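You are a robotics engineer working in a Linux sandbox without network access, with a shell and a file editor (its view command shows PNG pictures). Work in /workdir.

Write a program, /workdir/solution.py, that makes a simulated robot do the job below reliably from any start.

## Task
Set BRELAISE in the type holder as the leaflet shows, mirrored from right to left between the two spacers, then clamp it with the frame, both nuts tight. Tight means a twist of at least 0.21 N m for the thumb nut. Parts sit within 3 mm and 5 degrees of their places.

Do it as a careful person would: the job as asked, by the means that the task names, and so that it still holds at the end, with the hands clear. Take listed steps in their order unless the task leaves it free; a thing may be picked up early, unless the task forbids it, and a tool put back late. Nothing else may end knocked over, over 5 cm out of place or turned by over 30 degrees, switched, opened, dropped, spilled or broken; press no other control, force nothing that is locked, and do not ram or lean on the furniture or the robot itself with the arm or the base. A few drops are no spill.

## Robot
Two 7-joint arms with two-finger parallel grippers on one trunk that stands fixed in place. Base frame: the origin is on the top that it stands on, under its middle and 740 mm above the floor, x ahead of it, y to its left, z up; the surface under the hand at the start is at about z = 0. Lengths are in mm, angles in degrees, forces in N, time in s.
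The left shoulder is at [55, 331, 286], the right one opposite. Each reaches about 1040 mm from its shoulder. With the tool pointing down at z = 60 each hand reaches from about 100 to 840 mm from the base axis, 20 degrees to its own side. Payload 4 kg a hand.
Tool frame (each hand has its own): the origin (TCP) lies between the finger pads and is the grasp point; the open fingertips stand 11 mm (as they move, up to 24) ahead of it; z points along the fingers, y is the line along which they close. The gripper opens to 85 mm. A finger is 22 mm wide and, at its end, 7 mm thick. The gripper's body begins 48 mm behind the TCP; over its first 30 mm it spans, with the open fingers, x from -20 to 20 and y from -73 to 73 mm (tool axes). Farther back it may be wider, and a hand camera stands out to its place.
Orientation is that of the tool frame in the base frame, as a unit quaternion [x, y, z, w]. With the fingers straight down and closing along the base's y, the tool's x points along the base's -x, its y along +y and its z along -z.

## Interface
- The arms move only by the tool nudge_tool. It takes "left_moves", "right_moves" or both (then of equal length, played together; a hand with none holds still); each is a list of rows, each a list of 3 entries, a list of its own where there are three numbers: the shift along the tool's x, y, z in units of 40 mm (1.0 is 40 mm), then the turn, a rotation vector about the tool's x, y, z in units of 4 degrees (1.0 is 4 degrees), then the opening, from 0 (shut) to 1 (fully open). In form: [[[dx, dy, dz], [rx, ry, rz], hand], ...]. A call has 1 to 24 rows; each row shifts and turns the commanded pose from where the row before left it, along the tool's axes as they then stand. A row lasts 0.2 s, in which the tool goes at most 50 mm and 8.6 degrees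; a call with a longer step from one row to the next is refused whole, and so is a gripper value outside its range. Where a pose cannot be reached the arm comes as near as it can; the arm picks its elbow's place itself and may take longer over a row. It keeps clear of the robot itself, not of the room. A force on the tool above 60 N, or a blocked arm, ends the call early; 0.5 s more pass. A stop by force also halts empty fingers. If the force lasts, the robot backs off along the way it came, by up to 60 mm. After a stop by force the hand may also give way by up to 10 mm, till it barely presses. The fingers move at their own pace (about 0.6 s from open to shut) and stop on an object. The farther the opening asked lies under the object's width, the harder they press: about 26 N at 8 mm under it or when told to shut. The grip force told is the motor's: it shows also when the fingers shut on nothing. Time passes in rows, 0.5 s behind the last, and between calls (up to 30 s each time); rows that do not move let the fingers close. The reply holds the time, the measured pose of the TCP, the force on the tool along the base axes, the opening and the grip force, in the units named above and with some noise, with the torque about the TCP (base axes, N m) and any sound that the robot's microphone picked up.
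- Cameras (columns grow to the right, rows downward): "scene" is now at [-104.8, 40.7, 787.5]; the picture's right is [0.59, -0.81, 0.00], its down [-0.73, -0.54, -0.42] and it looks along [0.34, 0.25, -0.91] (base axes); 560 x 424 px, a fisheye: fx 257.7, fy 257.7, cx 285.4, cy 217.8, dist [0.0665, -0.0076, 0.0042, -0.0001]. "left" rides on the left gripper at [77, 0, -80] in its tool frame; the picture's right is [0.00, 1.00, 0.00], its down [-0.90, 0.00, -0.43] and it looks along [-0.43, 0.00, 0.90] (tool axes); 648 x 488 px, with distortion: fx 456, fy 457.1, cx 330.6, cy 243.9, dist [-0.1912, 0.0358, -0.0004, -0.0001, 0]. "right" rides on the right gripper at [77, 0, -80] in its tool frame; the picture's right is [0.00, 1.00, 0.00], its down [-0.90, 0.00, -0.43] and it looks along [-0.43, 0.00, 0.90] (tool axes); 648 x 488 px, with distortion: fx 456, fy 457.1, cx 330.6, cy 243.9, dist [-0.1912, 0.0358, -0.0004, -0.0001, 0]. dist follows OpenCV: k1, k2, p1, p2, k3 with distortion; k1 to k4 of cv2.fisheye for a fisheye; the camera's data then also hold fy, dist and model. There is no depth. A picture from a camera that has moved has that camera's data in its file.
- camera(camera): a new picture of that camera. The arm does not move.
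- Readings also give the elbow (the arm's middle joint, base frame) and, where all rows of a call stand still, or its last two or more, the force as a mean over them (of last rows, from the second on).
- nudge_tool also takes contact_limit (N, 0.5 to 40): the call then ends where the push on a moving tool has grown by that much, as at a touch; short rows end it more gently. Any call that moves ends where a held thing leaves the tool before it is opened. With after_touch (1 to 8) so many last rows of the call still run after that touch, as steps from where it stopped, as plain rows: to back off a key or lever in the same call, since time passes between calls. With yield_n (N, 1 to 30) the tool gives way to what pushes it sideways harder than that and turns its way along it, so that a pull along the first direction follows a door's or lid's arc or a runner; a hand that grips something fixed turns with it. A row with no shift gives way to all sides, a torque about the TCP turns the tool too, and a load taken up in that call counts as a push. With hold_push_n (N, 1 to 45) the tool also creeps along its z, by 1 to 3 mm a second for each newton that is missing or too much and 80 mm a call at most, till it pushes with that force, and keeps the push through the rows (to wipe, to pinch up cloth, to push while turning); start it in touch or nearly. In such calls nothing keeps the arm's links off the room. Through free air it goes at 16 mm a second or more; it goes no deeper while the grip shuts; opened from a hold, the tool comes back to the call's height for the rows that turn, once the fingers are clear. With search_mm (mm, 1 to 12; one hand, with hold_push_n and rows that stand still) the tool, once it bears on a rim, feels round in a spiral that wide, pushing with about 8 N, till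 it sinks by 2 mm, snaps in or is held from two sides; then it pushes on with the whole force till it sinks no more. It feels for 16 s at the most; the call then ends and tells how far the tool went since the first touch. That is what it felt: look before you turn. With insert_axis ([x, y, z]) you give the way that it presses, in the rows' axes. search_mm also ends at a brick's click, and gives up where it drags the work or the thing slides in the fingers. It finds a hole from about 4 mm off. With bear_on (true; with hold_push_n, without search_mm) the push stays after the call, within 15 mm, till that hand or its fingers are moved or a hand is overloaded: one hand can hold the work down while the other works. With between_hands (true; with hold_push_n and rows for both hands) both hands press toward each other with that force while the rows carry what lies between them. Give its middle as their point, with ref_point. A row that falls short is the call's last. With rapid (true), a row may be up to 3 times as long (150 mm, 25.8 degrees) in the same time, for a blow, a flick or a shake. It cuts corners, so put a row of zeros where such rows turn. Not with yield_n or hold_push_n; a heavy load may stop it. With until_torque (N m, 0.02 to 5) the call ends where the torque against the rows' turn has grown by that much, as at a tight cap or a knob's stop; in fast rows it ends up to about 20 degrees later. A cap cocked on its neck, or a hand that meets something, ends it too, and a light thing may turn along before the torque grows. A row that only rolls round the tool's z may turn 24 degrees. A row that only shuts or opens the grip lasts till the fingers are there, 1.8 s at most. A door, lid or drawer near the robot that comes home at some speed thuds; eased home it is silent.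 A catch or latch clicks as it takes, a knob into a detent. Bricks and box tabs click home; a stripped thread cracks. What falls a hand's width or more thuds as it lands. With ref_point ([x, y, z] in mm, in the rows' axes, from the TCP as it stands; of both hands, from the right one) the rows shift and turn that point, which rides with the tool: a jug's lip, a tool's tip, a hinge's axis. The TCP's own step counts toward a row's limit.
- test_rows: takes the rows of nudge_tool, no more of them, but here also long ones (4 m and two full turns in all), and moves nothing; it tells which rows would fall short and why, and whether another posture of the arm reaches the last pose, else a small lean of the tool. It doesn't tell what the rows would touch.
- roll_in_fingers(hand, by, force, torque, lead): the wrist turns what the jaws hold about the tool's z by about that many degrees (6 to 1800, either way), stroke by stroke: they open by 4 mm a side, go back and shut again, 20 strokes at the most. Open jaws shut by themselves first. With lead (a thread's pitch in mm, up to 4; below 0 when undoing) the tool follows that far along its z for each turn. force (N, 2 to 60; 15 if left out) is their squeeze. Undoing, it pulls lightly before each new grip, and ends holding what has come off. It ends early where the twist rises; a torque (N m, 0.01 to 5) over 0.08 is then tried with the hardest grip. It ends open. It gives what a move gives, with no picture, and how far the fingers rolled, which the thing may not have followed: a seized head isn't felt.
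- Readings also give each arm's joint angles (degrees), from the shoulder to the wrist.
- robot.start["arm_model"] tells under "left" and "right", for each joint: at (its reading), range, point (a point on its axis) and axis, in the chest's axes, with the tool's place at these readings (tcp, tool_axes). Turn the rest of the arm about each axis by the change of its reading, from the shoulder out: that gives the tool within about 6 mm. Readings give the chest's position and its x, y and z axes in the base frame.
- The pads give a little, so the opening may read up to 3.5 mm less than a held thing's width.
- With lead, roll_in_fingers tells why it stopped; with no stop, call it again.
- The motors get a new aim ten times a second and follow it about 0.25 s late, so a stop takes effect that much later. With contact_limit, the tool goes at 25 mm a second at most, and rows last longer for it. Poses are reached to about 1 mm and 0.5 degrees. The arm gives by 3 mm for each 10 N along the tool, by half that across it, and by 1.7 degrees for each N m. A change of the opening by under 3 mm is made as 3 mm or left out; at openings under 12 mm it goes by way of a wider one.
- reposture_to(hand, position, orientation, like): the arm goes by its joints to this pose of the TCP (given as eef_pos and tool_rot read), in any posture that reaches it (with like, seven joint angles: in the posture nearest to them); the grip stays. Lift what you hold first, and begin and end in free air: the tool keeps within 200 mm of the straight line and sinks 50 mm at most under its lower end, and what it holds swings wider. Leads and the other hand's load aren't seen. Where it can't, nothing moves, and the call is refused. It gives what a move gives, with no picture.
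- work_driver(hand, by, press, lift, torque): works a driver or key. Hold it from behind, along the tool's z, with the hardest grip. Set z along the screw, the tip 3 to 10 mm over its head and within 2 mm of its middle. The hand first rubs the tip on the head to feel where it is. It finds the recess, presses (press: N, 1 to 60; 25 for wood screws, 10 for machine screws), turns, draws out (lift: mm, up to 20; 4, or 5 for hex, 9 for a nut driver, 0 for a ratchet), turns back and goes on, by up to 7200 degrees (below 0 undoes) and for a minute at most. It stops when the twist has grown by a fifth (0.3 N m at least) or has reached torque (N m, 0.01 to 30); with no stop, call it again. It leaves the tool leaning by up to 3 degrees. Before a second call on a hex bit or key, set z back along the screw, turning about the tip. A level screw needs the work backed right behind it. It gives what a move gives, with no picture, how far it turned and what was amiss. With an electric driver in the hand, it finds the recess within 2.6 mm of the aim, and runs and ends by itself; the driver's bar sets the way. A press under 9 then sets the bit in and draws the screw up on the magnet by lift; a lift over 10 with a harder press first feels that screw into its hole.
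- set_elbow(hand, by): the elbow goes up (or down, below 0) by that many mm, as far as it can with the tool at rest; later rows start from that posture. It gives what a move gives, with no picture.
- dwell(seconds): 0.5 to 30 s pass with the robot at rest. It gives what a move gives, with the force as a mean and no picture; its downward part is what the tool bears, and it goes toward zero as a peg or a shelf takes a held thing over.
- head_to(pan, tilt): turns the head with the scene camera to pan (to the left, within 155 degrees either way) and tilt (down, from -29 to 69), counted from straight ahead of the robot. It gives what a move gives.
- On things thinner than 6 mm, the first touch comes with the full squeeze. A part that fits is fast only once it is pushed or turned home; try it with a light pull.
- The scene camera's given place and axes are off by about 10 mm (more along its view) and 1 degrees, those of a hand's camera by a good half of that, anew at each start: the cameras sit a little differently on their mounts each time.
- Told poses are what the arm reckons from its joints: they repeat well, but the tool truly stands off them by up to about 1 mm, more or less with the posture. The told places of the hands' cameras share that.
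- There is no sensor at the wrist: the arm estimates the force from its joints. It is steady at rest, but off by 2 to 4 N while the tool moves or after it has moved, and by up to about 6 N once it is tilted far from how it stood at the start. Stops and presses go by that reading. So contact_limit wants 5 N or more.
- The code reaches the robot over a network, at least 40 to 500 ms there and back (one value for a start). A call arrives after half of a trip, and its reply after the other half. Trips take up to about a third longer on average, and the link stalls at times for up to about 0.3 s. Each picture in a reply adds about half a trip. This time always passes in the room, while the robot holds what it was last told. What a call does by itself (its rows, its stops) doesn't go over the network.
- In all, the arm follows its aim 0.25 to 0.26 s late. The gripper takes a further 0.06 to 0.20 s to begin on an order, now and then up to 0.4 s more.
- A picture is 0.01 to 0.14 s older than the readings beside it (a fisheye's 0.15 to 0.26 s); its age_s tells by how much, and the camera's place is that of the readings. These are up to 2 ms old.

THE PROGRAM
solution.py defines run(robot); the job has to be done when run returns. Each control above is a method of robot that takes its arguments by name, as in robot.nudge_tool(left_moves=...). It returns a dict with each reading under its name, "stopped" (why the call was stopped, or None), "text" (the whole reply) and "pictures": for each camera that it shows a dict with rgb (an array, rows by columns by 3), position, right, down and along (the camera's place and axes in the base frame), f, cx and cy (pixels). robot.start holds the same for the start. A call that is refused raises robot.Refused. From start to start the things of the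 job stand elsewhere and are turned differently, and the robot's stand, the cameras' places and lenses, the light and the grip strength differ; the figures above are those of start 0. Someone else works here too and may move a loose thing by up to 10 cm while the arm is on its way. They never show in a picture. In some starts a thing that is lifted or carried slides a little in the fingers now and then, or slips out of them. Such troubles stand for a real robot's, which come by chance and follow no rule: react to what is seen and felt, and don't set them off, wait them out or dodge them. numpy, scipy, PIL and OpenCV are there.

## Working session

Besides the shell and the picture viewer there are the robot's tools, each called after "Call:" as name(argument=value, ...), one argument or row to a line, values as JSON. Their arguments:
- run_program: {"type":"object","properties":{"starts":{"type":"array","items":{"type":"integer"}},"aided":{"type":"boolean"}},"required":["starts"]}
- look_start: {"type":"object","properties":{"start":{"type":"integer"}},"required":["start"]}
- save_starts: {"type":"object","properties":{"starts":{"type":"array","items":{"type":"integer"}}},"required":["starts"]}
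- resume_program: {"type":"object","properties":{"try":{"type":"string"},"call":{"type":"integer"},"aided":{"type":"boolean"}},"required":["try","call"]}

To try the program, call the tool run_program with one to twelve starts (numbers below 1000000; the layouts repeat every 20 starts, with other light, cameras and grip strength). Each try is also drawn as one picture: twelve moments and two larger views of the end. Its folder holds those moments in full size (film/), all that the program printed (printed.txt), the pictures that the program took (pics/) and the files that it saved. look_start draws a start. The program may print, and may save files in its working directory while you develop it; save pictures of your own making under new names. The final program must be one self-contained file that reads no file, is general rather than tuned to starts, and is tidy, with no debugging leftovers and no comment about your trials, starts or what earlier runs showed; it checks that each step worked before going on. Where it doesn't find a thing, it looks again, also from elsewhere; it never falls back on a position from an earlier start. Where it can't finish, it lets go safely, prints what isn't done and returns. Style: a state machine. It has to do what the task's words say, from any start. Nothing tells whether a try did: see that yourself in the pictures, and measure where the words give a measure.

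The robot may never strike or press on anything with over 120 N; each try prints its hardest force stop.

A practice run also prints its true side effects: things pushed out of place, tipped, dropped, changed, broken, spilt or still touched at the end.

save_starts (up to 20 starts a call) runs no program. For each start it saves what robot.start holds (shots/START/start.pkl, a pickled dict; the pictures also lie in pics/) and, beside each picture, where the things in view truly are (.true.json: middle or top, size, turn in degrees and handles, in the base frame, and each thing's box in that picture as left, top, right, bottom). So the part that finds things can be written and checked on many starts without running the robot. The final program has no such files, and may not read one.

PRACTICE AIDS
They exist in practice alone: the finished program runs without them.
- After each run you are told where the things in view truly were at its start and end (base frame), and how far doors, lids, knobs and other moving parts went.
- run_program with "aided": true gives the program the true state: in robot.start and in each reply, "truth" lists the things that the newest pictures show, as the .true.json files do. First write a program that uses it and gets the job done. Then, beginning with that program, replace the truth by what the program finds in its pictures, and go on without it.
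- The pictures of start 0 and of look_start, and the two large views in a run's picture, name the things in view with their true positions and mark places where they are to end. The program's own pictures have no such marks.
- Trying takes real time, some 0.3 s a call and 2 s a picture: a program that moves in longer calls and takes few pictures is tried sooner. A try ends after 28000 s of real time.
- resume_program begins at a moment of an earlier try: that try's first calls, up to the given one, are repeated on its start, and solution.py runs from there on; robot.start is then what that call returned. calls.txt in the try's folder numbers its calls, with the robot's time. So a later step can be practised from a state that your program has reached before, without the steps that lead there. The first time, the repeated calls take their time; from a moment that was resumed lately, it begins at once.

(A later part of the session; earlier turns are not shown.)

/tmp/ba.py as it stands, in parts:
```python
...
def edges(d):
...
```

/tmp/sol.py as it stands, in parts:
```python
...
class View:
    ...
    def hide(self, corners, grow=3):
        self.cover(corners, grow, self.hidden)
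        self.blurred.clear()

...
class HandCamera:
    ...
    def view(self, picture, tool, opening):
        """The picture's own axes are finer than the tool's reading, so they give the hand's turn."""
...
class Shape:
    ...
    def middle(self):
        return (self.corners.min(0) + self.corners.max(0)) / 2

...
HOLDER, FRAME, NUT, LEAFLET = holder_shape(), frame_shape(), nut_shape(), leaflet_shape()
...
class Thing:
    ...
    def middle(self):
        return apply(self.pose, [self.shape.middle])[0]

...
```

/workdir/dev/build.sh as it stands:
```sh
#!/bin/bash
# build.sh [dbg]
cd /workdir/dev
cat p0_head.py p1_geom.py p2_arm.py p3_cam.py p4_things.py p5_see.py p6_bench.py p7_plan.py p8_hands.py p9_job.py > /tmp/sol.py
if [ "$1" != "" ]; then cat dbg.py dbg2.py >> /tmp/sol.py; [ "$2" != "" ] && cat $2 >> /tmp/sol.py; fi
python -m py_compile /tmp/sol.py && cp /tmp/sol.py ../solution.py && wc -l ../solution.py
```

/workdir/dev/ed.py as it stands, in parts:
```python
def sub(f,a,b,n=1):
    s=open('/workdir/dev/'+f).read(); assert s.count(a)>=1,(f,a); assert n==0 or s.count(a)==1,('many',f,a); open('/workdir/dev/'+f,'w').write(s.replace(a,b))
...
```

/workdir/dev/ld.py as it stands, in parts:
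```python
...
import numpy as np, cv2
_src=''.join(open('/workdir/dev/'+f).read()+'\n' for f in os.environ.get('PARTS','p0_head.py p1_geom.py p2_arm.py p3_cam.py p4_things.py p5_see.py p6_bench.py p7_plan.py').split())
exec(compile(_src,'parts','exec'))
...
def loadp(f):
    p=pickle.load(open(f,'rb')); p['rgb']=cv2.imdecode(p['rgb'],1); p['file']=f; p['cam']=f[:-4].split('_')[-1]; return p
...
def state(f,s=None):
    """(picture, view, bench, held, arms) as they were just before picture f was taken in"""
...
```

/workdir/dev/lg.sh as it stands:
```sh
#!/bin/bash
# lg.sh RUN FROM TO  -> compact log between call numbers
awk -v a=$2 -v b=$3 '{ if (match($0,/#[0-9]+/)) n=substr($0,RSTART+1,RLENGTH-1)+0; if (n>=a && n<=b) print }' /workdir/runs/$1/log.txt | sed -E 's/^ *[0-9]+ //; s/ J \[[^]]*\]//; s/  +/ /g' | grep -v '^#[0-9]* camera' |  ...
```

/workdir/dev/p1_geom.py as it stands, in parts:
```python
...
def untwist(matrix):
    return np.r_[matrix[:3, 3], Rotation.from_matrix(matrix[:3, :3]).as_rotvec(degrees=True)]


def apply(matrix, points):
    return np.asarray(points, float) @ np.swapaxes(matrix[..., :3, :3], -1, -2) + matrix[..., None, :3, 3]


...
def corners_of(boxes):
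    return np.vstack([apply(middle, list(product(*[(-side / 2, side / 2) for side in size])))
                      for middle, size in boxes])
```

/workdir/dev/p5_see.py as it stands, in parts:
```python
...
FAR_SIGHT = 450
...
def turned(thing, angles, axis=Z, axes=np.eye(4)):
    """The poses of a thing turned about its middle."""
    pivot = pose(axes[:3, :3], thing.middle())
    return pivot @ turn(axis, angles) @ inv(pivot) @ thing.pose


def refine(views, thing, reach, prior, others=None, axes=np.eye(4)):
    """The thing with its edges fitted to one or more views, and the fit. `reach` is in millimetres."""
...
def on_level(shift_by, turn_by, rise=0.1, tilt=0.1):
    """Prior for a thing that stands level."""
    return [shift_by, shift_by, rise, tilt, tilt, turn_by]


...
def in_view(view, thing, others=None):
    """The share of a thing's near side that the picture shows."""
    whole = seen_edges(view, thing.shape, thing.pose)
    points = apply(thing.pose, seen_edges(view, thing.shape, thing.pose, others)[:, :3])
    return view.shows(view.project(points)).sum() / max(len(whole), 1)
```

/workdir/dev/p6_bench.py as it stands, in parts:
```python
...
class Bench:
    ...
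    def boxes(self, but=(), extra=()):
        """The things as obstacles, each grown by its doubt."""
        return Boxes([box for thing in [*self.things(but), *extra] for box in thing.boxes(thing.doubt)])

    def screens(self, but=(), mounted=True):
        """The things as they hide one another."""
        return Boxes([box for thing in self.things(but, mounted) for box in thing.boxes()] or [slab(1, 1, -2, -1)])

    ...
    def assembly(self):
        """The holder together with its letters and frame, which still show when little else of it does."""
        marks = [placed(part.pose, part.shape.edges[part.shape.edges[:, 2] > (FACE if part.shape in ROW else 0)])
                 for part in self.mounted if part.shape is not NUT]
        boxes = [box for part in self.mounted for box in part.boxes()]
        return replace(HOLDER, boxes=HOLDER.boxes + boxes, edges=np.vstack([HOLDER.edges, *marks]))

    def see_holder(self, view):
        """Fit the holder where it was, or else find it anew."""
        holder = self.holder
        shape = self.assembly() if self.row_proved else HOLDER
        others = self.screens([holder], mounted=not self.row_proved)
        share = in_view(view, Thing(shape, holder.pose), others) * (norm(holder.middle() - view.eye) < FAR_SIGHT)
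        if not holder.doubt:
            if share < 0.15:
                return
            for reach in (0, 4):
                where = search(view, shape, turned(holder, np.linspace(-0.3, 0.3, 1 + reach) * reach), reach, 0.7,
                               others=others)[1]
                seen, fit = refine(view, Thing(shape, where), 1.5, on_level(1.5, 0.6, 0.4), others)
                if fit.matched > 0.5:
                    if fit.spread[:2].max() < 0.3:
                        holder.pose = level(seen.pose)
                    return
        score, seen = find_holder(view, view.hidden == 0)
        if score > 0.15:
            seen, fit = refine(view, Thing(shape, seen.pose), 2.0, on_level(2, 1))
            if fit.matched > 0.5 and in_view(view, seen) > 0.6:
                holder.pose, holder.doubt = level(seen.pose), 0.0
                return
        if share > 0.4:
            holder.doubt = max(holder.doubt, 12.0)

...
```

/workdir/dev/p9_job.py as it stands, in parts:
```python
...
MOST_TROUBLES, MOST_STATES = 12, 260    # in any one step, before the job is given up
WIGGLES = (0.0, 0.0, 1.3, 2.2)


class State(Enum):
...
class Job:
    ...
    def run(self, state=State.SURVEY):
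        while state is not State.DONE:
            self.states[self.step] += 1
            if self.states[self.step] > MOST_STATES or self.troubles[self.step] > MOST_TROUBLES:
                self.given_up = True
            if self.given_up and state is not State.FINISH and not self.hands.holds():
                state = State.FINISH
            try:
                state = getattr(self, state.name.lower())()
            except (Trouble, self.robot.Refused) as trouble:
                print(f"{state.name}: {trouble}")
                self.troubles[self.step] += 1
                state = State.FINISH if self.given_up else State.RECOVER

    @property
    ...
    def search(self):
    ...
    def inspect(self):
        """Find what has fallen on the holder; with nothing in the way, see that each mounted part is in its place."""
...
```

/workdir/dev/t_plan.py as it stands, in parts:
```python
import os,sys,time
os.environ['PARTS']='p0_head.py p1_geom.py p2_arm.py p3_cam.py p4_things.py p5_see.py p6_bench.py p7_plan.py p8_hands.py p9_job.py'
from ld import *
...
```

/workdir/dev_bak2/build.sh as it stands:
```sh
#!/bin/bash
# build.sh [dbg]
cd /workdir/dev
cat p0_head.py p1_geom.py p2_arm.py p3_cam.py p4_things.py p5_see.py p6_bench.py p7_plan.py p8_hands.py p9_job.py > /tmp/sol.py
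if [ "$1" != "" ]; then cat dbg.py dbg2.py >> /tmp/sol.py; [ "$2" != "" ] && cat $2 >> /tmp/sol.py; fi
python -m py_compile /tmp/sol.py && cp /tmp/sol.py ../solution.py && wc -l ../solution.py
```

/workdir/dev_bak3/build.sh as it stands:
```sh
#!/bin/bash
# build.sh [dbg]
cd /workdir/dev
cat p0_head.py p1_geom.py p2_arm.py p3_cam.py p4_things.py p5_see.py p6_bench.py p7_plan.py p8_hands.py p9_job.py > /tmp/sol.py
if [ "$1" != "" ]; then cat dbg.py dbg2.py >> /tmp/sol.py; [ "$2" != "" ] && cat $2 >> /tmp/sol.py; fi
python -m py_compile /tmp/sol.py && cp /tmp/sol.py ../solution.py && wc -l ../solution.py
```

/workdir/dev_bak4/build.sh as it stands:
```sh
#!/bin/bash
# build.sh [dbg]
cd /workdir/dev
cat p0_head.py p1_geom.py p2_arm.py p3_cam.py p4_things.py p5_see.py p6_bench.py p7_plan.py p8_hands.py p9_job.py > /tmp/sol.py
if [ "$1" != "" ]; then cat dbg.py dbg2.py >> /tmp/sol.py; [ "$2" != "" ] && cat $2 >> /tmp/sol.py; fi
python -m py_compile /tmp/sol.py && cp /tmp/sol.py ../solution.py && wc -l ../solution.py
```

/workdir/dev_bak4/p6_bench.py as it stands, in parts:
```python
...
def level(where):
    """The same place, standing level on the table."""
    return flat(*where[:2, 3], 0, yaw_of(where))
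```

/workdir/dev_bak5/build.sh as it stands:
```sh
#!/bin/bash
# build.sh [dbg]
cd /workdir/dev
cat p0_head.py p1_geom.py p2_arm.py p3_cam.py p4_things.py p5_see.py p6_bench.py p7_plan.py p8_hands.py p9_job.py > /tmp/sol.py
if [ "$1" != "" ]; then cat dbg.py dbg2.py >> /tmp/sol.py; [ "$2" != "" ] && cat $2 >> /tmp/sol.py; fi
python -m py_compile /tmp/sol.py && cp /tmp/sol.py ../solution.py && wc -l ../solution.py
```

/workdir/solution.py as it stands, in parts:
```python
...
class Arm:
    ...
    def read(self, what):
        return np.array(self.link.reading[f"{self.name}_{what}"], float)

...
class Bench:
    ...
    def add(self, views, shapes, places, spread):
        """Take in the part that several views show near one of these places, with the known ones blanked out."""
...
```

```bash
cd /workdir/dev; python - <<'E'
from ed import *
import inspect
print(inspect.getsource(sub))
E
cat > /tmp/t.py <<'E'
from ld import *
import sys,time
runs=sys.argv[1:] 
def cands(b,view):
    holder=b.holder
    shape = b.assembly() if b.row_proved else HOLDER
    others = b.screens([holder], mounted=not b.row_proved)
    share = in_view(view, Thing(shape, holder.pose), others) * (norm(holder.middle() - view.eye) < FAR_SIGHT)
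    if holder.doubt or share<0.15: return None
    out=[]
    for reach in (0,4):
        where = search(view, shape, turned(holder, np.linspace(-0.3, 0.3, 1 + reach) * reach), reach, 0.7, others=others)[1]
        seen, fit = refine(view, Thing(shape, where), 1.5, on_level(1.5, 0.6, 0.4), others)
        out.append((fit.matched,untwist(inv(holder.pose)@seen.pose)[[0,1,5]],fit.spread[:2].max(),fit.shown))
    return share,out
for run in runs:
    n=0;ms=[]
    for f in sorted(glob.glob('/workdir/runs/%s/p[0-9]*.pkl'%run)):
        p=loadp(f)
        if p['cam']=='scene' or not p['extra']['bench']: continue
        p,v,b,held,A=state(p)
        if not A[p['cam']].camera.calibrated: continue
        if held:
            for box in Thing(held.shape, v.tool @ held.pose).boxes(0.5): v.hide(corners_of([box]))
        if LEAFLET in b.large: v.hide(apply(b.large[LEAFLET].pose, LEAFLET.edges[:, :3]), 8)
        r=cands(b,v)
        if not r: continue
        share,(a,c)=r; n+=1; ms.append(a[0])
        if norm((a[1]-c[1])[:2])>0.7: print(run,f.split('/')[-1][1:5],len(b.mounted),'P' if b.row_proved else '-','share %.2f'%share,'| %.2f'%a[0],a[1],'%.2f %d'%a[2:],'| %.2f'%c[0],c[1],'%.2f %d'%c[2:],flush=True)
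    print(run,n,np.percentile(ms,[0,10,50,90]),flush=True)
E
(python - 023_start88 023_start83 023_start84 023_start85 < /tmp/t.py > /tmp/o1.txt 2>&1 &  python - 023_start81 023_start82 023_start86 023_start87 023_start89 < /tmp/t.py > /tmp/o2.txt 2>&1; wait); cat /tmp/o1.txt /tmp/o2.txt
```

```text
def sub(f,a,b,n=1):
    s=open('/workdir/dev/'+f).read(); assert s.count(a)>=1,(f,a); assert n==0 or s.count(a)==1,('many',f,a); open('/workdir/dev/'+f,'w').write(s.replace(a,b))

023_start88 0118 4 - share 0.43 | 0.88 [ 0.36  0.15 -0.04] 0.13 169 | 0.88 [-0.42  0.13  0.01] 0.15 173
023_start88 0155 6 - share 0.42 | 0.78 [ 1.27  0.07 -0.07] 0.11 172 | 0.94 [-0.51  0.04  0.02] 0.10 178
023_start88 0157 6 - share 0.40 | 0.73 [ 0.36 -0.   -0.19] 0.15 160 | 0.77 [-1.14 -0.02 -0.1 ] 0.13 162
023_start88 0181 8 - share 0.73 | 0.92 [-0.13  0.19 -0.09] 0.04 306 | 0.88 [-0.88  0.19 -0.09] 0.04 306
023_start88 0193 8 - share 0.36 | 0.88 [-0.16 -0.27 -0.  ] 0.08 145 | 0.74 [ 1.38 -0.19 -0.09] 0.12 147
023_start88 0317 12 P share 0.70 | 0.64 [1.95 0.6  0.11] 0.08 554 | 0.92 [-0.59  0.43 -0.01] 0.07 541
023_start88 0325 12 P share 1.00 | 0.59 [ 0.51 -0.96 -0.01] 0.05 778 | 0.85 [-2.69 -0.97 -0.04] 0.03 762
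023_start88 0327 12 P share 0.98 | 0.63 [ 0.42 -0.   -0.18] 0.10 704 | 0.90 [-2.94  0.31 -0.08] 0.08 705
023_start88 0330 12 P share 0.95 | 0.66 [-0.94 -0.15  0.04] 0.07 749 | 0.86 [-4.2  -0.06 -0.03] 0.05 749
023_start88 0334 12 P share 0.70 | 0.63 [0.74 0.36 0.26] 0.08 549 | 0.93 [-1.66  0.18  0.07] 0.06 537
023_start88 0342 12 P share 0.93 | 0.55 [-0.73  0.28  0.03] 0.07 711 | 0.88 [-3.68 -0.15 -0.19] 0.05 710
023_start88 0344 12 P share 0.98 | 0.65 [ 0.84 -0.68 -0.1 ] 0.07 712 | 0.93 [-2.36 -0.35 -0.14] 0.05 713
023_start88 0347 12 P share 0.94 | 0.67 [-0.36  0.36 -0.01] 0.10 765 | 0.91 [-3.43  0.43 -0.07] 0.10 767
023_start88 0351 12 P share 0.91 | 0.67 [ 0.45 -0.1  -0.02] 0.09 725 | 0.90 [-3.01 -0.05 -0.09] 0.08 722
023_start88 0353 12 P share 1.00 | 0.64 [-0.43 -0.59 -0.01] 0.09 731 | 0.93 [-3.46 -0.04 -0.03] 0.06 724
023_start88 0357 12 P share 1.00 | 0.58 [-0.12  0.07 -0.24] 0.08 729 | 0.81 [-3.3   0.42 -0.31] 0.06 729
023_start88 0359 12 P share 0.26 | 0.77 [-3.01  0.42  0.62] 0.29 215 | 0.79 [-3.98  0.13  0.51] 0.28 221
023_start88 69 [0.55 0.65 0.9  0.94]
023_start83 0107 4 - share 0.50 | 0.86 [ 1.38 -0.08 -0.01] 0.04 206 | 0.85 [ 0.48 -0.1  -0.03] 0.06 204
023_start83 0109 4 - share 0.38 | 0.82 [ 1.09 -0.26  0.03] 0.42 160 | 0.87 [-4.28 -0.27  0.04] 0.12 156
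023_start83 0115 5 - share 0.70 | 0.93 [-0.52 -0.2  -0.01] 0.15 281 | 0.88 [-1.73 -0.22  0.  ] 0.17 278
023_start83 0135 5 - share 0.38 | 0.67 [ 0.85  0.01 -0.15] 0.14 154 | 0.80 [-1.71 -0.11  0.  ] 0.28 155
023_start83 0217 8 - share 0.36 | 0.90 [ 0.49  0.3  -0.03] 0.20 144 | 0.90 [-4.22  0.3  -0.02] 0.12 151
023_start83 67 [0.67 0.81 0.88 0.95]
023_start84 0093 3 - share 0.36 | 0.76 [ 0.43  0.38 -0.04] 0.06 147 | 0.73 [ 4.86  0.37 -0.04] 0.15 157
023_start84 0177 4 - share 0.38 | 0.87 [-1.25 -0.07 -0.04] 0.17 158 | 0.88 [ 3.63 -0.08 -0.04] 0.10 156
023_start84 0270 9 - share 0.23 | 0.93 [ 0.42  0.15 -0.05] 0.07 94 | 0.82 [0.44 0.9  0.37] 0.08 94
023_start84 0400 12 P share 0.32 | 0.76 [-0.89  0.43  0.21] 0.49 239 | 0.75 [-3.52  0.08  0.36] 0.45 244
023_start84 0426 13 P share 0.32 | 0.68 [ 0.28  0.34 -0.1 ] 0.10 263 | 0.80 [-0.89  0.19 -0.04] 0.08 265
023_start84 63 [0.64 0.74 0.86 0.93]
023_start85 0087 3 - share 0.36 | 0.79 [-0.74 -0.14  0.  ] 0.10 144 | 0.79 [ 3.74 -0.16  0.01] 0.13 159
023_start85 0234 10 - share 0.83 | 0.85 [ 1.39  0.05 -0.07] 0.13 342 | 0.86 [ 0.16  0.07 -0.08] 0.07 352
023_start85 0363 12 P share 0.17 | 0.66 [ 0.34  0.77 -0.07] 0.12 128 | 0.70 [-0.57  0.78 -0.04] 0.10 129
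023_start85 64 [0.46 0.76 0.86 0.93]
023_start81 75 [0.69 0.75 0.86 0.94]
023_start82 0096 3 - share 0.38 | 0.84 [-0.45 -0.01  0.  ] 0.07 160 | 0.76 [ 4.77 -0.01  0.  ] 0.16 167
023_start82 0293 10 P share 0.55 | 0.93 [-0.16  0.08  0.06] 0.06 449 | 0.94 [0.67 0.06 0.06] 0.07 449
023_start82 0419 13 P share 0.58 | 0.87 [1.73 0.67 0.07] 0.10 470 | 0.81 [-0.7   0.18  0.09] 0.09 469
023_start82 61 [0.75 0.81 0.86 0.91]
023_start86 0091 3 - share 0.37 | 0.72 [-0.7  -0.06  0.07] 0.11 152 | 0.70 [ 3.92 -0.07  0.07] 0.15 165
023_start86 0140 4 - share 0.42 | 0.62 [0.95 0.03 0.08] 0.18 170 | 0.72 [-0.32  0.01  0.14] 0.26 170
023_start86 0311 11 P share 0.93 | 0.81 [ 0.35  0.62 -0.01] 0.50 738 | 0.83 [ 2.01  0.82 -0.02] 0.47 738
023_start86 0417 12 P share 0.20 | 0.57 [0.33 0.6  0.03] 0.09 155 | 0.92 [ 0.49  1.56 -0.39] 0.08 145
023_start86 61 [0.57 0.71 0.81 0.88]
023_start87 0186 8 - share 0.30 | 0.85 [ 0.01  0.18 -0.09] 0.06 126 | 0.79 [-0.08  1.01  0.42] 0.07 126
023_start87 0207 9 - share 0.32 | 0.81 [0.01 0.41 0.39] 0.09 129 | 0.87 [ 0.03 -0.45 -0.11] 0.08 137
023_start87 0269 11 P share 0.92 | 0.83 [2.23 0.21 0.12] 0.39 744 | 0.80 [-0.97 -0.14  0.11] 0.44 741
023_start87 60 [0.71 0.8  0.89 0.93]
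023_start89 0117 4 - share 0.50 | 0.82 [ 0.96 -0.05 -0.02] 0.16 205 | 0.83 [ 1.76 -0.02 -0.09] 0.11 216
023_start89 0127 5 - share 0.72 | 0.84 [-1.35  0.04  0.1 ] 0.16 296 | 0.83 [-2.18  0.01  0.15] 0.15 299
023_start89 62 [0.7  0.78 0.84 0.91]
```

```bash
cd /workdir/dev; python - <<'E'
from ed import *
sub('p6_bench.py','''            for reach in (0, 4):
                where = search(view, shape, turned(holder, np.linspace(-0.3, 0.3, 1 + reach) * reach), reach, 0.7,
                               others=others)[1]
                seen, fit = refine(view, Thing(shape, where), 1.5, on_level(1.5, 0.6, 0.4), others)
                if fit.matched > 0.5:
                    if fit.spread[:2].max() < 0.3:
                        holder.pose = level(seen.pose)
                    return
''','''            fits = []
            for reach in (0, 4):
                where = search(view, shape, turned(holder, np.linspace(-0.3, 0.3, 1 + reach) * reach), reach, 0.7,
                               others=others)[1]
                seen, fit = refine(view, Thing(shape, where), 1.5, on_level(1.5, 0.6, 0.4), others)
                if fit.matched > 0.5:
                    fits.append((fit.matched - 0.04 * reach, seen.pose, fit.spread[:2].max()))
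                if fit.matched > 0.8:
                    break
            if fits:
                _, where, spread = max(fits, key=first_of)
                if spread < 0.3:
                    holder.pose = level(where)
                return
''')
sub('p9_job.py','''            except (Trouble, self.robot.Refused) as trouble:
                print(f"{state.name}: {trouble}")''','''            except (Trouble, self.robot.Refused, *FAULTS) as trouble:
                print(f"{state.name}: {trouble}")''')
sub('p9_job.py','''WIGGLES = (0.0, 0.0, 1.3, 2.2)
''','''FAULTS = (ArithmeticError, LookupError, ValueError, cv2.error)      # a picture or plan that can't be worked out
WIGGLES = (0.0, 0.0, 1.3, 2.2)
''')
E
grep -n "NO" ../runs/023_start83/log.txt ../runs/023_start80/log.txt | head; ./lg.sh 023_start83 280 305; ./lg.sh 023_start80 655 672
```

```text
../runs/023_start83/log.txt:516:1174    mounted frame NO
../runs/023_start80/log.txt:1286:2494    mounted spacer NO
#280 t677 nudge l 1 [195.5, 4.5, 65.6] F [0.2, -0.3, -0.1] w 49.9 
 miss [ 0.2 -0.21 0.52 0.09 0.08 0.26] aim-pose [ 0.26 0.08 -0.46]
#281 t679 nudge l 1 [195.6, 4.4, 64.8] F [-0.3, -0.6, -0.5] w 49.9 
 miss [ 0.27 0.09 -0.25 0.17 0.16 -0.22] aim-pose [ 0.26 0.33 -0.01]
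#282 t680 nudge l 1 [195.6, 4.5, 64.8] F [-0.3, -0.7, -0.6] w 49.9 
 miss [ 0.17 0.09 -0.25 0.17 0.16 -0.22] aim-pose [0.29 0.46 0.21]
#283 t681 nudge l 1 [195.6, 5.6, 64.7] F [-0.9, -0.8, -0.5] w 49.9 
 miss [-0.9 -0.26 21.23 -0.39 0.08 0.27] aim-pose [ 0.32 -0.49 0.52]
#284 t682 nudge l 3 [195.7, 5.2, 57.7] F [-0.1, -0.2, -0.2] w 49.9 
 holder [195.15 25.19] -89.88 d [-0.06 -0.06 0.02] loose f?n?n?TP h6 held d [ 0.12 0.1 -0.54 -0.25 0.01 0.01]
 miss [-0.31 -0.2 0.76 -0.65 0.07 0.24] aim-pose [ 0.22 -0.09 0.3 ]
 miss [-0.31 -0.2 14.76 -0.65 0.07 0.24] aim-pose [ 0.22 -0.09 0.3 ]
#286 t687 nudge l 4 [195.8, 5.0, 49.4] F [0.2, 0.1, 0.3] w 49.9 
 holder [195.35 25.3 ] -89.94 d [-0.1 0.2 -0.05] loose f?n?n?TP h6 held d [ 0.24 -0.11 0.15 -0.96 -0.45 -0.1 ]
 miss [ 0.21 -0.24 0.3 -1.61 0.52 0.4 ] aim-pose [ 0.12 0.11 -0.17]
 miss [ 0.21 -0.24 6.3 -1.61 0.52 0.4 ] aim-pose [ 0.12 0.11 -0.17]
#288 t691 nudge l 3 [195.8, 5.2, 43.5] F [-0.7, 0.7, 1.9] w 49.9 
 holder [195.28 24.85] -89.90 d [ 0.45 -0.07 0.04] loose f?n?n?TP h6 held d [-0.85 -0.06 0.26 -0.48 0.46 0.04]
 miss [-1.16 -0.07 0.03 -1.92 -0.26 0.24] aim-pose [ 0.12 -0.09 -1.57]
#290 t696 nudge l 3 [195.7, 5.2, 43.4] F [0.3, 0.9, 0.6] w 62.4 
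#291 t698 nudge l 4 [197.4, 5.4, 97.2] F [0.2, 0.4, -1.0] w 62.4 
== CHECK step 11 @291
 holder [194.64 25.53] -89.83 d [-0.68 -0.64 0.06] loose f?n?n?TP h6
 mounted frame NO
== CHOOSE step 11 @292
== INSPECT step 11 @292
#293 t704 nudge l 9 [151.5, -18.5, 180.2] F [0.0, 0.9, 0.6] w 85.1 
 holder [194.96 25.6 ] -89.78 d [-0.06 0.32 0.05] loose Pf?n?n?T h2
#295 t712 nudge l 17 [255.4, 20.0, 181.2] F [-1.4, -1.2, -2.1] w 85.1 
 holder [194.85 25.68] -89.87 d [-0.08 -0.11 -0.09] loose Pf?n?n?T h3
#297 t720 nudge l 15 [201.3, 85.6, 181.3] F [-0.3, 0.7, -0.6] w 85.1 
 holder [194.58 24.84] -89.66 d [ 0.83 -0.27 0.21] loose n?Pf?n?T h3
 mounted frame [-0.6 0.2 -0.4 0.1 0.1 0.2]
== CHOOSE step 11 @298
== STUDY step 11 @298
#299 t727 nudge l 12 [258.8, -243.8, 125.1] F [1.5, 1.5, -0.5] w 85.1 
 holder [194.58 24.84] -89.66 d [0. 0. 0.] loose n?n?Pf?T h4
#301 t735 nudge l 20 [261.5, -270.7, 130.8] F [0.1, -0.3, -1.7] w 85.1 
#302 t736 nudge l 1 [261.1, -271.7, 128.9] F [0.4, -1.0, -1.0] w 85.1 
 holder [194.58 24.84] -89.66 d [0. 0. 0.] loose n?n?Pf?T h6
#304 t741 nudge l 14 [215.4, -223.9, 106.0] F [1.3, 2.8, -0.7] w 85.1 
 holder [194.58 24.84] -89.66 d [0. 0. 0.] loose n?n?Pf?T h6
 identify 1 [ 263. -277. 4.] -> nut0 [263 -277 12] tilt 0 TRUE [('thumb nu', [263.0, -277.0, 12.0], 0)] 3s
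== CHOOSE step 11 @305
 move left nut [ 263.08 -277.22 11.5 ] yaw 0 mounts True tilt 0 open 41 cost 1
== APPROACH step 11 @305
#655 t1732 nudge r 1 [191.5, 308.2, 68.0] F [-1.8, 0.9, 2.2] w 24.1 
 miss [ 1.08 0.75 -0. 0.03 -0.44 -0.01] aim-pose [-0.84 0.66 -0.44]
#656 t1733 nudge r 1 [190.3, 309.5, 68.2] F [-2.0, 0.5, 1.6] w 24.1 
#657 t1734 nudge r 2 [190.3, 305.9, 67.9] F [-1.4, 1.8, 1.7] w 24.1 
#658 t1736 nudge r 4 [190.6, 305.8, 59.3] F [-3.1, 2.8, 2.5] w 24.1 
 miss [ 0.03 0.05 4.48 0.09 0.3 -0.02] aim-pose [-0.68 -0.55 -0.73]
#659 t1737 nudge r 2 [190.4, 305.6, 56.5] F [-3.4, 3.4, 2.7] w 24.1 
#660 t1738 nudge r 2 [190.7, 305.8, 53.7] F [-3.2, 2.8, 2.1] w 24.1 
 miss [ 0.03 0.15 -1.12 0.09 0.3 -0.02] aim-pose [-0.78 -0.51 -1.12]
#661 t1740 nudge r 3 [190.4, 305.2, 53.0] F [-3.1, 0.0, 3.2] w 32.8 
#662 t1741 nudge r 4 [188.9, 289.6, 106.2] F [0.0, 1.1, 1.3] w 32.8 
== CHECK step 10 @662
 holder [185.83 230.45] -93.76 d [-0.36 -0.02 -0.08] loose PT(s)?f? h2
 mounted spacer NO
== CHOOSE step 10 @663
== INSPECT step 10 @663
#664 t1749 nudge r 24 [153.2, 210.3, 252.4] F [-1.8, 1.0, 2.3] w 85.3 
#665 t1751 nudge r 6 [147.8, 198.5, 178.5] F [-2.1, 0.0, 0.3] w 85.3 
 holder [185.49 231.42] -93.76 d [-0.95 -0.4 0. ] loose PT(s)?f? h2
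#667 t1760 nudge r 24 [242.6, 157.5, 147.9] F [-1.0, 1.0, 2.0] w 85.3 
#668 t1762 nudge r 4 [255.0, 162.0, 153.4] F [-2.5, -0.1, 2.7] w 85.3 
 holder [185.48 230.49] -93.87 d [ 0.93 0.05 -0.11] loose TP(s)?f? h2
#670 t1770 nudge r 16 [189.4, 232.5, 186.5] F [0.1, -0.2, 1.4] w 85.3 
 holder [185.75 230.74] -93.76 d [-0.27 0.25 0.11] loose n?TP(s)?f? h4
 mounted spacer [ 0.1 -0.2 -0.1 0. 0.1 0.1]
 mounted B [ 0.1 -0.4 -0.1 -0. -0. 0.5]
 mounted R [ 0.2 -0.1 -0.1 -0. -0. 0.3]
 mounted E [ 0.4 -0.1 -0. -0.1 -0. 0.5]
 mounted L [ 0.3 0.1 -0. -0. -0. 0.1]
 mounted A [ 0.3 0.2 -0. 0.1 0. 0.2]
 mounted I [ 0.3 -0.1 -0. -0. 0. 0.6]
 mounted S [ 0.5 0.3 -0.1 0.1 0. -0.2]
 mounted E [ 0.7 0.3 -0. 0.1 -0. 0.1]
 mounted spacer [ 0.8 -0.4 -0.2 0. -0. 0.2]
== CHOOSE step 10 @671
== STUDY_FRAME step 10 @671
#672 t1776 nudge r 12 [195.7, -70.7, 211.8] F [-1.5, 2.3, 3.3] w 85.3 
```

```bash
cd /workdir/dev; python - <<'E'
from ed import *
sub('p9_job.py','''                state = State.FINISH if self.given_up else State.RECOVER
''','''                state = State.DONE if state is State.FINISH else State.FINISH if self.given_up else State.RECOVER
''')
E
cat p0_head.py p1_geom.py p2_arm.py
```

```text
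"""Set BRELAISE in the foil type holder, clamp it with the frame and tighten both thumb nuts."""

import re
from collections import Counter
from dataclasses import dataclass, replace
from enum import Enum, auto
from functools import cached_property, lru_cache
from itertools import product
from operator import itemgetter

import cv2
import numpy as np
from numpy.linalg import inv, norm
from scipy.spatial.distance import cdist
from scipy.spatial.transform import Rotation

# ---------------------------------------------------------------------------------------------
# Poses (4 x 4 matrices, mm and degrees)
# ---------------------------------------------------------------------------------------------

X, Y, Z = 0, 1, 2


def turn(axis, degrees):
    """Pose, or array of poses, turned about one axis."""
    angle = np.radians(np.asarray(degrees, float))
    out = np.zeros(angle.shape + (4, 4))
    i, j = (axis + 1) % 3, (axis + 2) % 3
    out[..., axis, axis] = out[..., 3, 3] = 1
    out[..., i, i] = out[..., j, j] = np.cos(angle)
    out[..., j, i] = np.sin(angle)
    out[..., i, j] = -np.sin(angle)
    return out


def shift(x=0.0, y=0.0, z=0.0):
    out = np.eye(4)
    out[:3, 3] = x, y, z
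    return out


def pose(rotation, position):
    out = shift(*position)
    out[:3, :3] = rotation
    return out


def flat(x, y, z, yaw):
    return shift(x, y, z) @ turn(Z, yaw)


def twist(step):
    """Pose from a shift and a rotation vector, six numbers in all."""
    return pose(cv2.Rodrigues(np.radians(step[3:6]))[0], step[:3])


def untwist(matrix):
    return np.r_[matrix[:3, 3], Rotation.from_matrix(matrix[:3, :3]).as_rotvec(degrees=True)]


def apply(matrix, points):
    return np.asarray(points, float) @ np.swapaxes(matrix[..., :3, :3], -1, -2) + matrix[..., None, :3, 3]


def yaw_of(matrix):
    return np.degrees(np.arctan2(matrix[1, 0], matrix[0, 0]))


def wrap(degrees, period=360):
    return (degrees + period / 2) % period - period / 2


def gap(a, b):
    """Distance and angle between two poses."""
    step = untwist(inv(a) @ b)
    return norm(step[:3]), norm(step[3:])


def apart(a, b):
    """Distance between two poses as seen from above."""
    return norm(a[:2, 3] - b[:2, 3])


def between(a, b, count):
    """Evenly spaced poses on the straight way from a (left out) to b."""
    step = untwist(inv(a) @ b)
    return [a @ twist(step * k / count) for k in range(1, count + 1)]


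def to_segment(points, a, b):
    along = np.clip(((points - a) * (b - a)).sum(-1) / np.maximum(((b - a) ** 2).sum(-1), 1e-9), 0, 1)
    return norm(points - a - along[..., None] * (b - a), axis=-1)


DOWN = turn(Y, 180)


class Boxes:
    """Oriented boxes, each given as the pose of its middle and its size."""

    def __init__(self, boxes):
        self.inverse = inv(np.array([middle for middle, _ in boxes]))
        self.middle = np.array([middle[:3, 3] for middle, _ in boxes])
        self.half = np.array([size for _, size in boxes], float) / 2

    def distance(self, points, within=80.0):
        """Distance of each point from the nearest box, told up to `within`."""
        out = np.full(len(points), within, float)
        near = cdist(self.middle, points) < (norm(self.half, axis=1) + within)[:, None]
        box, point = np.nonzero(near)
        local = np.einsum("nij,nj->ni", self.inverse[box, :3, :3], points[point]) + self.inverse[box, :3, 3]
        beyond = np.abs(local) - self.half[box]
        np.minimum.at(out, point, norm(np.maximum(beyond, 0), axis=1) + np.minimum(beyond.max(1), 0))
        return out

    def hides(self, points, eye):
        """Whether a box lies between each point and the eye."""
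        start = apply(self.inverse, points)
        way = apply(self.inverse, [eye]) - start + 1e-9
        half = self.half[:, None] - 0.35
        a, b = (-half - start) / way, (half - start) / way
        return (np.maximum(np.minimum(a, b).max(-1), 0) < np.minimum(np.maximum(a, b).min(-1), 1)).any(0)


def corners_of(boxes):
    return np.vstack([apply(middle, list(product(*[(-side / 2, side / 2) for side in size])))
                      for middle, size in boxes])


# ---------------------------------------------------------------------------------------------
# The arms: shape, reach and motion
# ---------------------------------------------------------------------------------------------

FULL_OPENING = 85.0
JOINT_LIMITS = np.array([160, 120, 175, 141.5, 150, 112, 158])
STRAIGHTEST_ELBOW = 24
BODY_MARGIN = 12.5
STRAY = 130.0   # how far a load may freely swing off the straight line
MAST = [((0, 0, 0), (0, 0, 12), 45), ((-25, 0, 85), (35, 0, 85), 28), ((0, 0, 100), (-160, 0, 750), 28)]


class Trouble(Exception):
    """A step did not work out as planned."""


class NoWay(Trouble):
    """No clear way leads to a pose."""


def fingertip(opening):
    """How far the fingertips stand ahead of the TCP; the fingers swing on a four-bar linkage."""
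    return np.sqrt(57.15 ** 2 - (opening / 2 - 6) ** 2) - 32.45


@lru_cache(256)
def hand_spheres(opening):
    """The hand as spheres (x, y, z, radius, margin) in the tool frame."""
    tip, half = fingertip(opening), opening / 2
    finger = [(x, half + 3.2, tip - back, 3.3, 0) for x in (-7.7, -2.6, 2.6, 7.7) for back in (8, 14, 22, 33)]
    finger += [(x, half + 3.2, tip - 3.3, 3.3, 0) for x in (-6.4, 0, 6.4)]
    finger += [(x, half + y, tip - back, 1, 0) for x in (-10, 10) for y in (1, 5.5) for back in (4.5, 9, 15)]
    finger += [(x, half + 8.5, tip - back, 5.5, 0) for x in (-2.5, 2.5) for back in (11, 19, 28)]
    finger += [(x, half + 7, tip - 44, 9, 1) for x in (-11, 11)]
    finger += [(x, half + 23, tip - 48, 10, 1) for x in (-5, 5)]
    finger += [(0, 50 + 0.15 * opening, back, 13, 1) for back in (-48, -68, -88)] + [(0, 20, -62, 22, 1)]
    finger = np.array(finger)
    body = [(0, 0, -105, 40, 0), (0, 0, -140, 41, 0), (-36, -13, -87, 18, 0), (-36, 13, -87, 18, 0), (81, 0, -89, 22, 4)]
    body += [(54, y, -148, 19, 1) for y in (-30, 0, 30)]
    return np.vstack([finger, finger * [1, -1, 1, 1, 1], body])


class Arm:
    """One arm. Plans keep the elbow straight above the line from shoulder to wrist."""

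    def __init__(self, link, name):
        self.link, self.name = link, name
        start = link.reading
        model = start["arm_model"][name]
        point = np.array(model["point"] + [model["tcp"]]) + start["chest position"]
        axis = np.array(model["axis"])
        self.shoulder = np.array([*point[0, :2], point[1, 2]])
        links = [(point[end] - point[end - 2]) @ axis[end - 1] for end in (3, 5, 7)]
        self.upper, self.fore, self.hand = np.abs(links)
        self.sign = np.ones(7)
        self.sign[::2] = np.sign([axis[0, 2], *links])
        self.side = np.sign(self.shoulder[1])
        self.aim = self.pose()
        self.opening = FULL_OPENING
        self.camera = HandCamera(start["pictures"][name], self.aim)
        self.load = None
        self.parking = shift(*self.shoulder[:2]) @ turn(Z, 80 * self.side) @ flat(380, 0, 300, 180) @ DOWN
        self.parked = False
        self.other = None

    def read(self, what):
        return np.array(self.link.reading[f"{self.name}_{what}"], float)

    def pose(self):
        return pose(Rotation.from_quat(self.read("tool_rot")).as_matrix(), self.read("eef_pos"))

    def angles(self):
        return self.read("joint angles") * self.sign

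    def width(self):
        return float(self.read("gripper_width"))

    def forward(self, angles):
        """Elbow, wrist and tool pose at these joint angles."""
        a = np.moveaxis(angles, -1, 0)
        elbow = shift(*self.shoulder) @ turn(Z, a[0]) @ turn(Y, a[1]) @ shift(z=self.upper)
        wrist = elbow @ turn(Z, a[2]) @ turn(Y, a[3]) @ shift(z=self.fore)
        tool = wrist @ turn(Z, a[4]) @ turn(Y, a[5]) @ turn(Z, a[6] + 180) @ shift(z=self.hand)
        return elbow[..., :3, 3], wrist[..., :3, 3], tool

    def inverse(self, tools, like=None):
        """Joint angles for tool poses, and whether they lie well within the joints' ranges."""
        tools = np.asarray(tools)
        reach = tools[..., :3, 3] - self.hand * tools[..., :3, 2] - self.shoulder
        bend = np.arccos(np.clip(((reach ** 2).sum(-1) - self.upper ** 2 - self.fore ** 2)
                                 / (2 * self.upper * self.fore), -1, 1))
        lean = (np.arctan2(norm(reach[..., :2], axis=-1), reach[..., 2])
                - np.arctan2(self.fore * np.sin(bend), self.upper + self.fore * np.cos(bend)))
        a1, a2, a4 = np.degrees([np.arctan2(reach[..., 1], reach[..., 0]), lean, bend])
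        rest = turn(Y, -a2 - a4) @ turn(Z, -a1) @ tools @ turn(Z, 180)
        a5, a6, a7 = np.degrees([np.arctan2(rest[..., 1, 2], rest[..., 0, 2]),
                                 np.arccos(np.clip(rest[..., 2, 2], -1, 1)),
                                 np.arctan2(rest[..., 2, 1], -rest[..., 2, 0])])
        plain = np.stack([a1, a2, 0 * a1, a4, a5, a6, a7], -1)
        flipped = np.stack([a1, a2, 0 * a1, a4, wrap(a5 + 180), -a6, wrap(a7 + 180)], -1)
        if like is None:
            flip = np.abs(a5) > 90
        else:
            flip = np.abs(flipped - like).sum(-1) < np.abs(plain - like).sum(-1)
        angles = np.where(flip[..., None], flipped, plain)
        fits = (np.abs(angles) <= JOINT_LIMITS).all(-1) & (a4 > STRAIGHTEST_ELBOW)
        return angles, fits & (norm(reach[..., :2], axis=-1) > 110)

    def reaches(self, stroke):
        """Whether the arm can follow strokes (..., poses, 4, 4) in one posture; also the first angles."""
        angles, fits = self.inverse(stroke)
        smooth = np.ptp(angles, axis=-2).max(-1) < 50
        handy = (np.abs(angles[..., 4]) < 82) & (np.abs(angles[..., 5]) > 10)
        return (fits & handy).all(-1) & smooth, angles[..., 0, :]

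    def capsules(self, parked=False):
        """The arm as it now stands, or as it stands when parked, as capsules (from, to, radius)."""
        angles = self.inverse(self.parking)[0] if parked else self.angles()
        elbow, wrist, tool = self.forward(angles)
        housing = apply(shift(*self.shoulder) @ turn(Z, angles[0]), [(0, -15, 0), (0, 15, 0)])
        across = apply(tool, [(0, -45, -50), (0, 45, -50), (-20, 0, -110), (60, 0, -110), (0, 0, -60)])
        return [(*housing, 47), (self.shoulder, elbow, 50), (elbow, wrist, 48), (wrist, across[4], 46),
                (across[0], across[1], 32), (across[2], across[3], 50), (across[4], tool[:3, 3], 45)]

    @cached_property
    def parked_capsules(self):
        return self.capsules(parked=True)[:3]

    def body(self):
        columns = [(arm.shoulder * [1, 1, 0], arm.shoulder, 46) for arm in (self, self.other)]
        return columns + [(np.array(a, float), np.array(b, float), radius) for a, b, radius in MAST]

    def room(self, angles, boxes, opening, load=None, now=False):
        """The least room that arm, hand and load have; the other arm is taken as parked unless `now`."""
        elbow, wrist, tool = self.forward(np.atleast_2d(angles))
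        spheres = hand_spheres(round(opening, 1))
        count = len(spheres)
        if load is not None:
            spheres = np.vstack([spheres, load])
        hand = apply(tool, spheres[:, :3])
        links = [apply(tool, [(0, 0, -self.hand * k) for k in (0.6, 0.73, 0.86, 1)])]
        links += [(wrist + (elbow - wrist) * k)[:, None] for k in np.linspace(0.15, 1, 7)]
        points = np.concatenate([hand] + links, 1)
        radius = np.r_[spheres[:, 3], [44] * 3, [47] * 8]
        margin = np.r_[spheres[:, 4], [10] * 11]
        free = np.minimum(boxes.distance(points.reshape(-1, 3)).reshape(points.shape[:2]), points[..., 2])
        least = (free - radius - margin).min()
        for a, b, size in self.body() + (self.other.capsules() if now else self.other.parked_capsules):
            least = min(least, (to_segment(points, a, b) - radius).min() - size - BODY_MARGIN)
        own = to_segment(hand[:, :count], self.shoulder, elbow[:, None]) - radius[:count]
        return min(least, own.min() - 48 - BODY_MARGIN)

    def rows(self, poses):
        rows, last = [], self.aim
        for tool in poses:
            step = untwist(inv(last) @ tool)
            rows.append([(step[:3] / 40).tolist(), (step[3:] / 4).tolist(), self.opening / FULL_OPENING])
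            last = tool
        return rows

    def follow(self, poses, **options):
        """Go through these poses, one a row. Returns why the arm stopped early, or None."""
        for first in range(0, len(poses), 24):
            part = poses[first:first + 24]
            reply = self.link.call("nudge_tool", **{f"{self.name}_moves": self.rows(part)}, **options)
            why = reply["stopped"] or ("out of reach" if "out of reach" in reply["text"] else None)
            self.aim = self.pose() if why else part[-1]
            if why:
                return why
        return None

    def line(self, tool, step=25.0, rest=0, **options):
        """Go straight to a pose, at most `step` mm a row, and stand still for `rest` rows."""
        distance, angle = gap(self.aim, tool)
        count = max(1, int(np.ceil(max(distance / step, angle / 8))))
        return self.follow(between(self.aim, tool, count) + [tool] * rest, **options)

    def move(self, tool, step=25.0):
        """Go straight to a pose, where nothing should be in the way."""
        if max(gap(self.aim, tool)) > 0.05:
            self.expect(self.line(tool, step))
            self.expect(norm(self.lag()) > 4.5 and "something is in its way")

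    def lag(self):
        """How far the hand stands off its aim; it gives way to what it presses on."""
        return self.pose()[:3, 3] - self.aim[:3, 3]

    def expect(self, why):
        if why:
            raise Trouble(f"the {self.name} hand was stopped: {why}")

    def grip(self, opening, rest=1):
        self.opening = float(np.clip(opening, 0, FULL_OPENING))
        return self.follow([self.aim] * rest)

    def path(self, corners):
        """Joint angles along a way by the joints, eased at both ends, a row's worth apart."""
        legs = []
        for a, b in zip(corners, corners[1:]):
            fine = a + (b - a) * np.linspace(0, 1, 25)[:, None]
            tools = self.forward(fine)[2]
            distance, angle = np.max([gap(p, q) for p, q in zip(tools, tools[1:])], 0) * 24
            count = int(np.ceil(max(distance / (46 if self.load is None else 24), angle / 8, np.abs(b - a).max() / 10, 1)))
            speed = np.r_[0.5, np.ones(count), 0.4, 0.15]
            legs.append(a + (b - a) * (np.cumsum(speed) / speed.sum())[:, None])
        return legs

    def ways(self, here, goal):
        """Ways by the joints from one posture to another, each as its corners, the plain ones first."""
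        ends = self.forward(np.array([here, goal]))[2]
        share = np.linspace(0, 1, 5)[1:-1, None]
        ways = [[here, goal]]
        for rise in (35, 80, 150, 240):
            (up, over), fits = self.inverse(shift(z=rise) @ ends, np.array([here, goal]))
            if fits.all():
                ways += [[here, *by, goal] for by in ([(up + over) / 2], [up], [over], [up, over])]
            by = here + (goal - here) * share
            for _ in range(8):
                tools = self.forward(by)[2]
                tools[:, :3, 3] = ends[0, :3, 3] + share * (ends[1] - ends[0])[:3, 3] + [0, 0, rise]
                by[:, :4] = self.inverse(tools)[0][:, :4]
            ways += [[here, *by, goal]] * int(by[:, 3].min() > STRAIGHTEST_ELBOW)
        chance = np.random.default_rng(0)
        for spread in np.linspace(0.3, 1.5, 150):
            swerve = chance.normal([0, -10, 0, 0, 0, 0, 0], [25, 15, 0, 20, 20, 20, 50])
            ways.append([here, here + (goal - here) * chance.random(7) + spread * swerve, goal])
        return [way for way in ways if all((np.abs(by) < JOINT_LIMITS).all() for by in way[1:-1])]

    def route(self, goal, boxes):
        """Corners, in joint angles, of a clear way from here to the goal. A load keeps near the straight line."""
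        here = self.inverse(self.aim, self.angles())[0]
        opening = max(self.opening, self.width())
        slack = min(0.0, self.room(np.array([here, goal]), boxes, opening, self.load, now=True))

        def clear(a, b):
            span = max(np.abs(b - a)[:4].max() / 1.5, np.abs(b - a)[4:].max() / 4)
            return self.room(np.linspace(a, b, int(span) + 3), boxes, opening, self.load, now=True) >= slack - 0.5

        def straying(way):
            points = self.forward(np.vstack([np.linspace(a, b, 5) for a, b in zip(way, way[1:])]))[2][:, :3, 3]
            return max(to_segment(points, points[0], points[-1]).max(), STRAY)

        if clear(here, goal) and (self.load is None or straying([here, goal]) <= STRAY):
            return [here, goal]
        ways = self.ways(here, goal)
        for way in ways if self.load is None else sorted(ways, key=straying):
            if all(clear(a, b) for a, b in zip(way, way[1:])):
                return way
        raise NoWay(f"no clear way for the {self.name} hand")

    def reposture(self, angles):
        tool = self.forward(angles)[2]
        try:
            reply = self.link.call("reposture_to", hand=self.name, position=tool[:3, 3].tolist(),
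                                   orientation=Rotation.from_matrix(tool[:3, :3]).as_quat().tolist(),
                                   like=(angles * self.sign).tolist())
        except self.link.robot.Refused:
            return "out of reach"
        self.aim = self.pose() if reply["stopped"] else tool
        return reply["stopped"]

    def travel(self, tool, boxes):
        """Go to a pose on a clear way, and end in the planned posture."""
        goal, _ = self.inverse(tool)
        corners = self.route(goal, boxes)
        if np.abs(self.angles() - corners[0]).max() > 30:
            self.reposture(corners[0])
        why, legs = None, self.path(corners)
        way = np.vstack(legs)
        if np.abs(way[:, 5]).min() > 14 and np.abs(way[:, 6]).max() < 165:
            why = self.follow(list(self.forward(way)[2]) + [tool])
        else:
            for leg in legs:
                parts = int(np.ceil(np.abs(leg[-1] - leg[0])[:6].max() / 60)) or 1
                for part in np.array_split(leg, parts):
                    why = why or self.reposture(part[-1])
        if why in (None, "out of reach") and (why or np.abs(self.angles() - goal).max() > 22):
            why = self.reposture(goal) and why
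        self.expect(why)
        if norm(self.lag()) > 1.3:
            self.aim = self.pose()


class Link:
    """The calls to the robot, with the newest readings."""

    def __init__(self, robot):
        self.robot, self.reading = robot, robot.start

    def call(self, control, **arguments):
        reply = getattr(self.robot, control)(**arguments)
        if "clock" in reply:
            self.reading = reply
        return reply

    def picture(self, camera):
        return self.call("camera", camera=camera)["pictures"][camera]
```

```bash
cd /workdir/dev; ./build.sh; cat > unused.py <<'E'
import ast,re,collections
src=open('/workdir/solution.py').read(); t=ast.parse(src)
words=collections.Counter(re.findall(r'[A-Za-z_][A-Za-z_0-9]*',re.sub(r'""".*?"""|#.*','',src,flags=re.S*0)))
defs=set()
for n in ast.walk(t):
    if isinstance(n,(ast.FunctionDef,ast.ClassDef)): defs.add(n.name)
    elif isinstance(n,(ast.Import,ast.ImportFrom)):
        for a in n.names: defs.add(a.asname or a.name)
    elif isinstance(n,ast.Name) and isinstance(n.ctx,ast.Store): defs.add(n.id)
    elif isinstance(n,ast.Attribute) and isinstance(n.ctx,ast.Store): defs.add(n.attr)
loads=collections.Counter()
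for n in ast.walk(t):
    if isinstance(n,ast.Name) and isinstance(n.ctx,ast.Load): loads[n.id]+=1
    elif isinstance(n,ast.Attribute) and isinstance(n.ctx,ast.Load): loads[n.attr]+=1
print('never loaded:',sorted(d for d in defs if not loads[d]))
for f in ast.walk(t):
    if isinstance(f,ast.FunctionDef):
        ld={n.id for n in ast.walk(f) if isinstance(n,ast.Name) and isinstance(n.ctx,ast.Load)}
        st={n.id for n in ast.walk(f) if isinstance(n,ast.Name) and isinstance(n.ctx,ast.Store)}|{a.arg for a in f.args.args}
        u=st-ld-{'_','self'}
        if u: print('unused in',f.name,u)
import builtins
top=set(dir(builtins))|{n.name for n in ast.walk(t) if isinstance(n,(ast.FunctionDef,ast.ClassDef))}|defs|{a.arg for n in ast.walk(t) if isinstance(n,ast.arguments) for a in n.args+n.kwonlyargs+[x for x in (n.vararg,n.kwarg) if x]}|{n.name for n in ast.walk(t) if isinstance(n,ast.ExceptHandler)}
print('undefined:',{n.id for n in ast.walk(t) if isinstance(n,ast.Name)}-top)
print('long:',[(i+1,len(l)) for i,l in enumerate(src.split('\n')) if len(l)>120])
E
python unused.py
```

```text
2813 ../solution.py
never loaded: ['_', '__init__', 'approach', 'check', 'choose', 'finish', 'inspect', 'lay_frame', 'recover', 'set_block', 'set_down', 'start_nut', 'tighten']
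unused in blobs {'count'}
undefined: set()
long: [(167, 121), (332, 123), (496, 124), (585, 126), (861, 130), (1315, 121), (1560, 122), (1646, 124), (1649, 124), (1695, 128), (1793, 121), (1890, 121), (1995, 124)]
```

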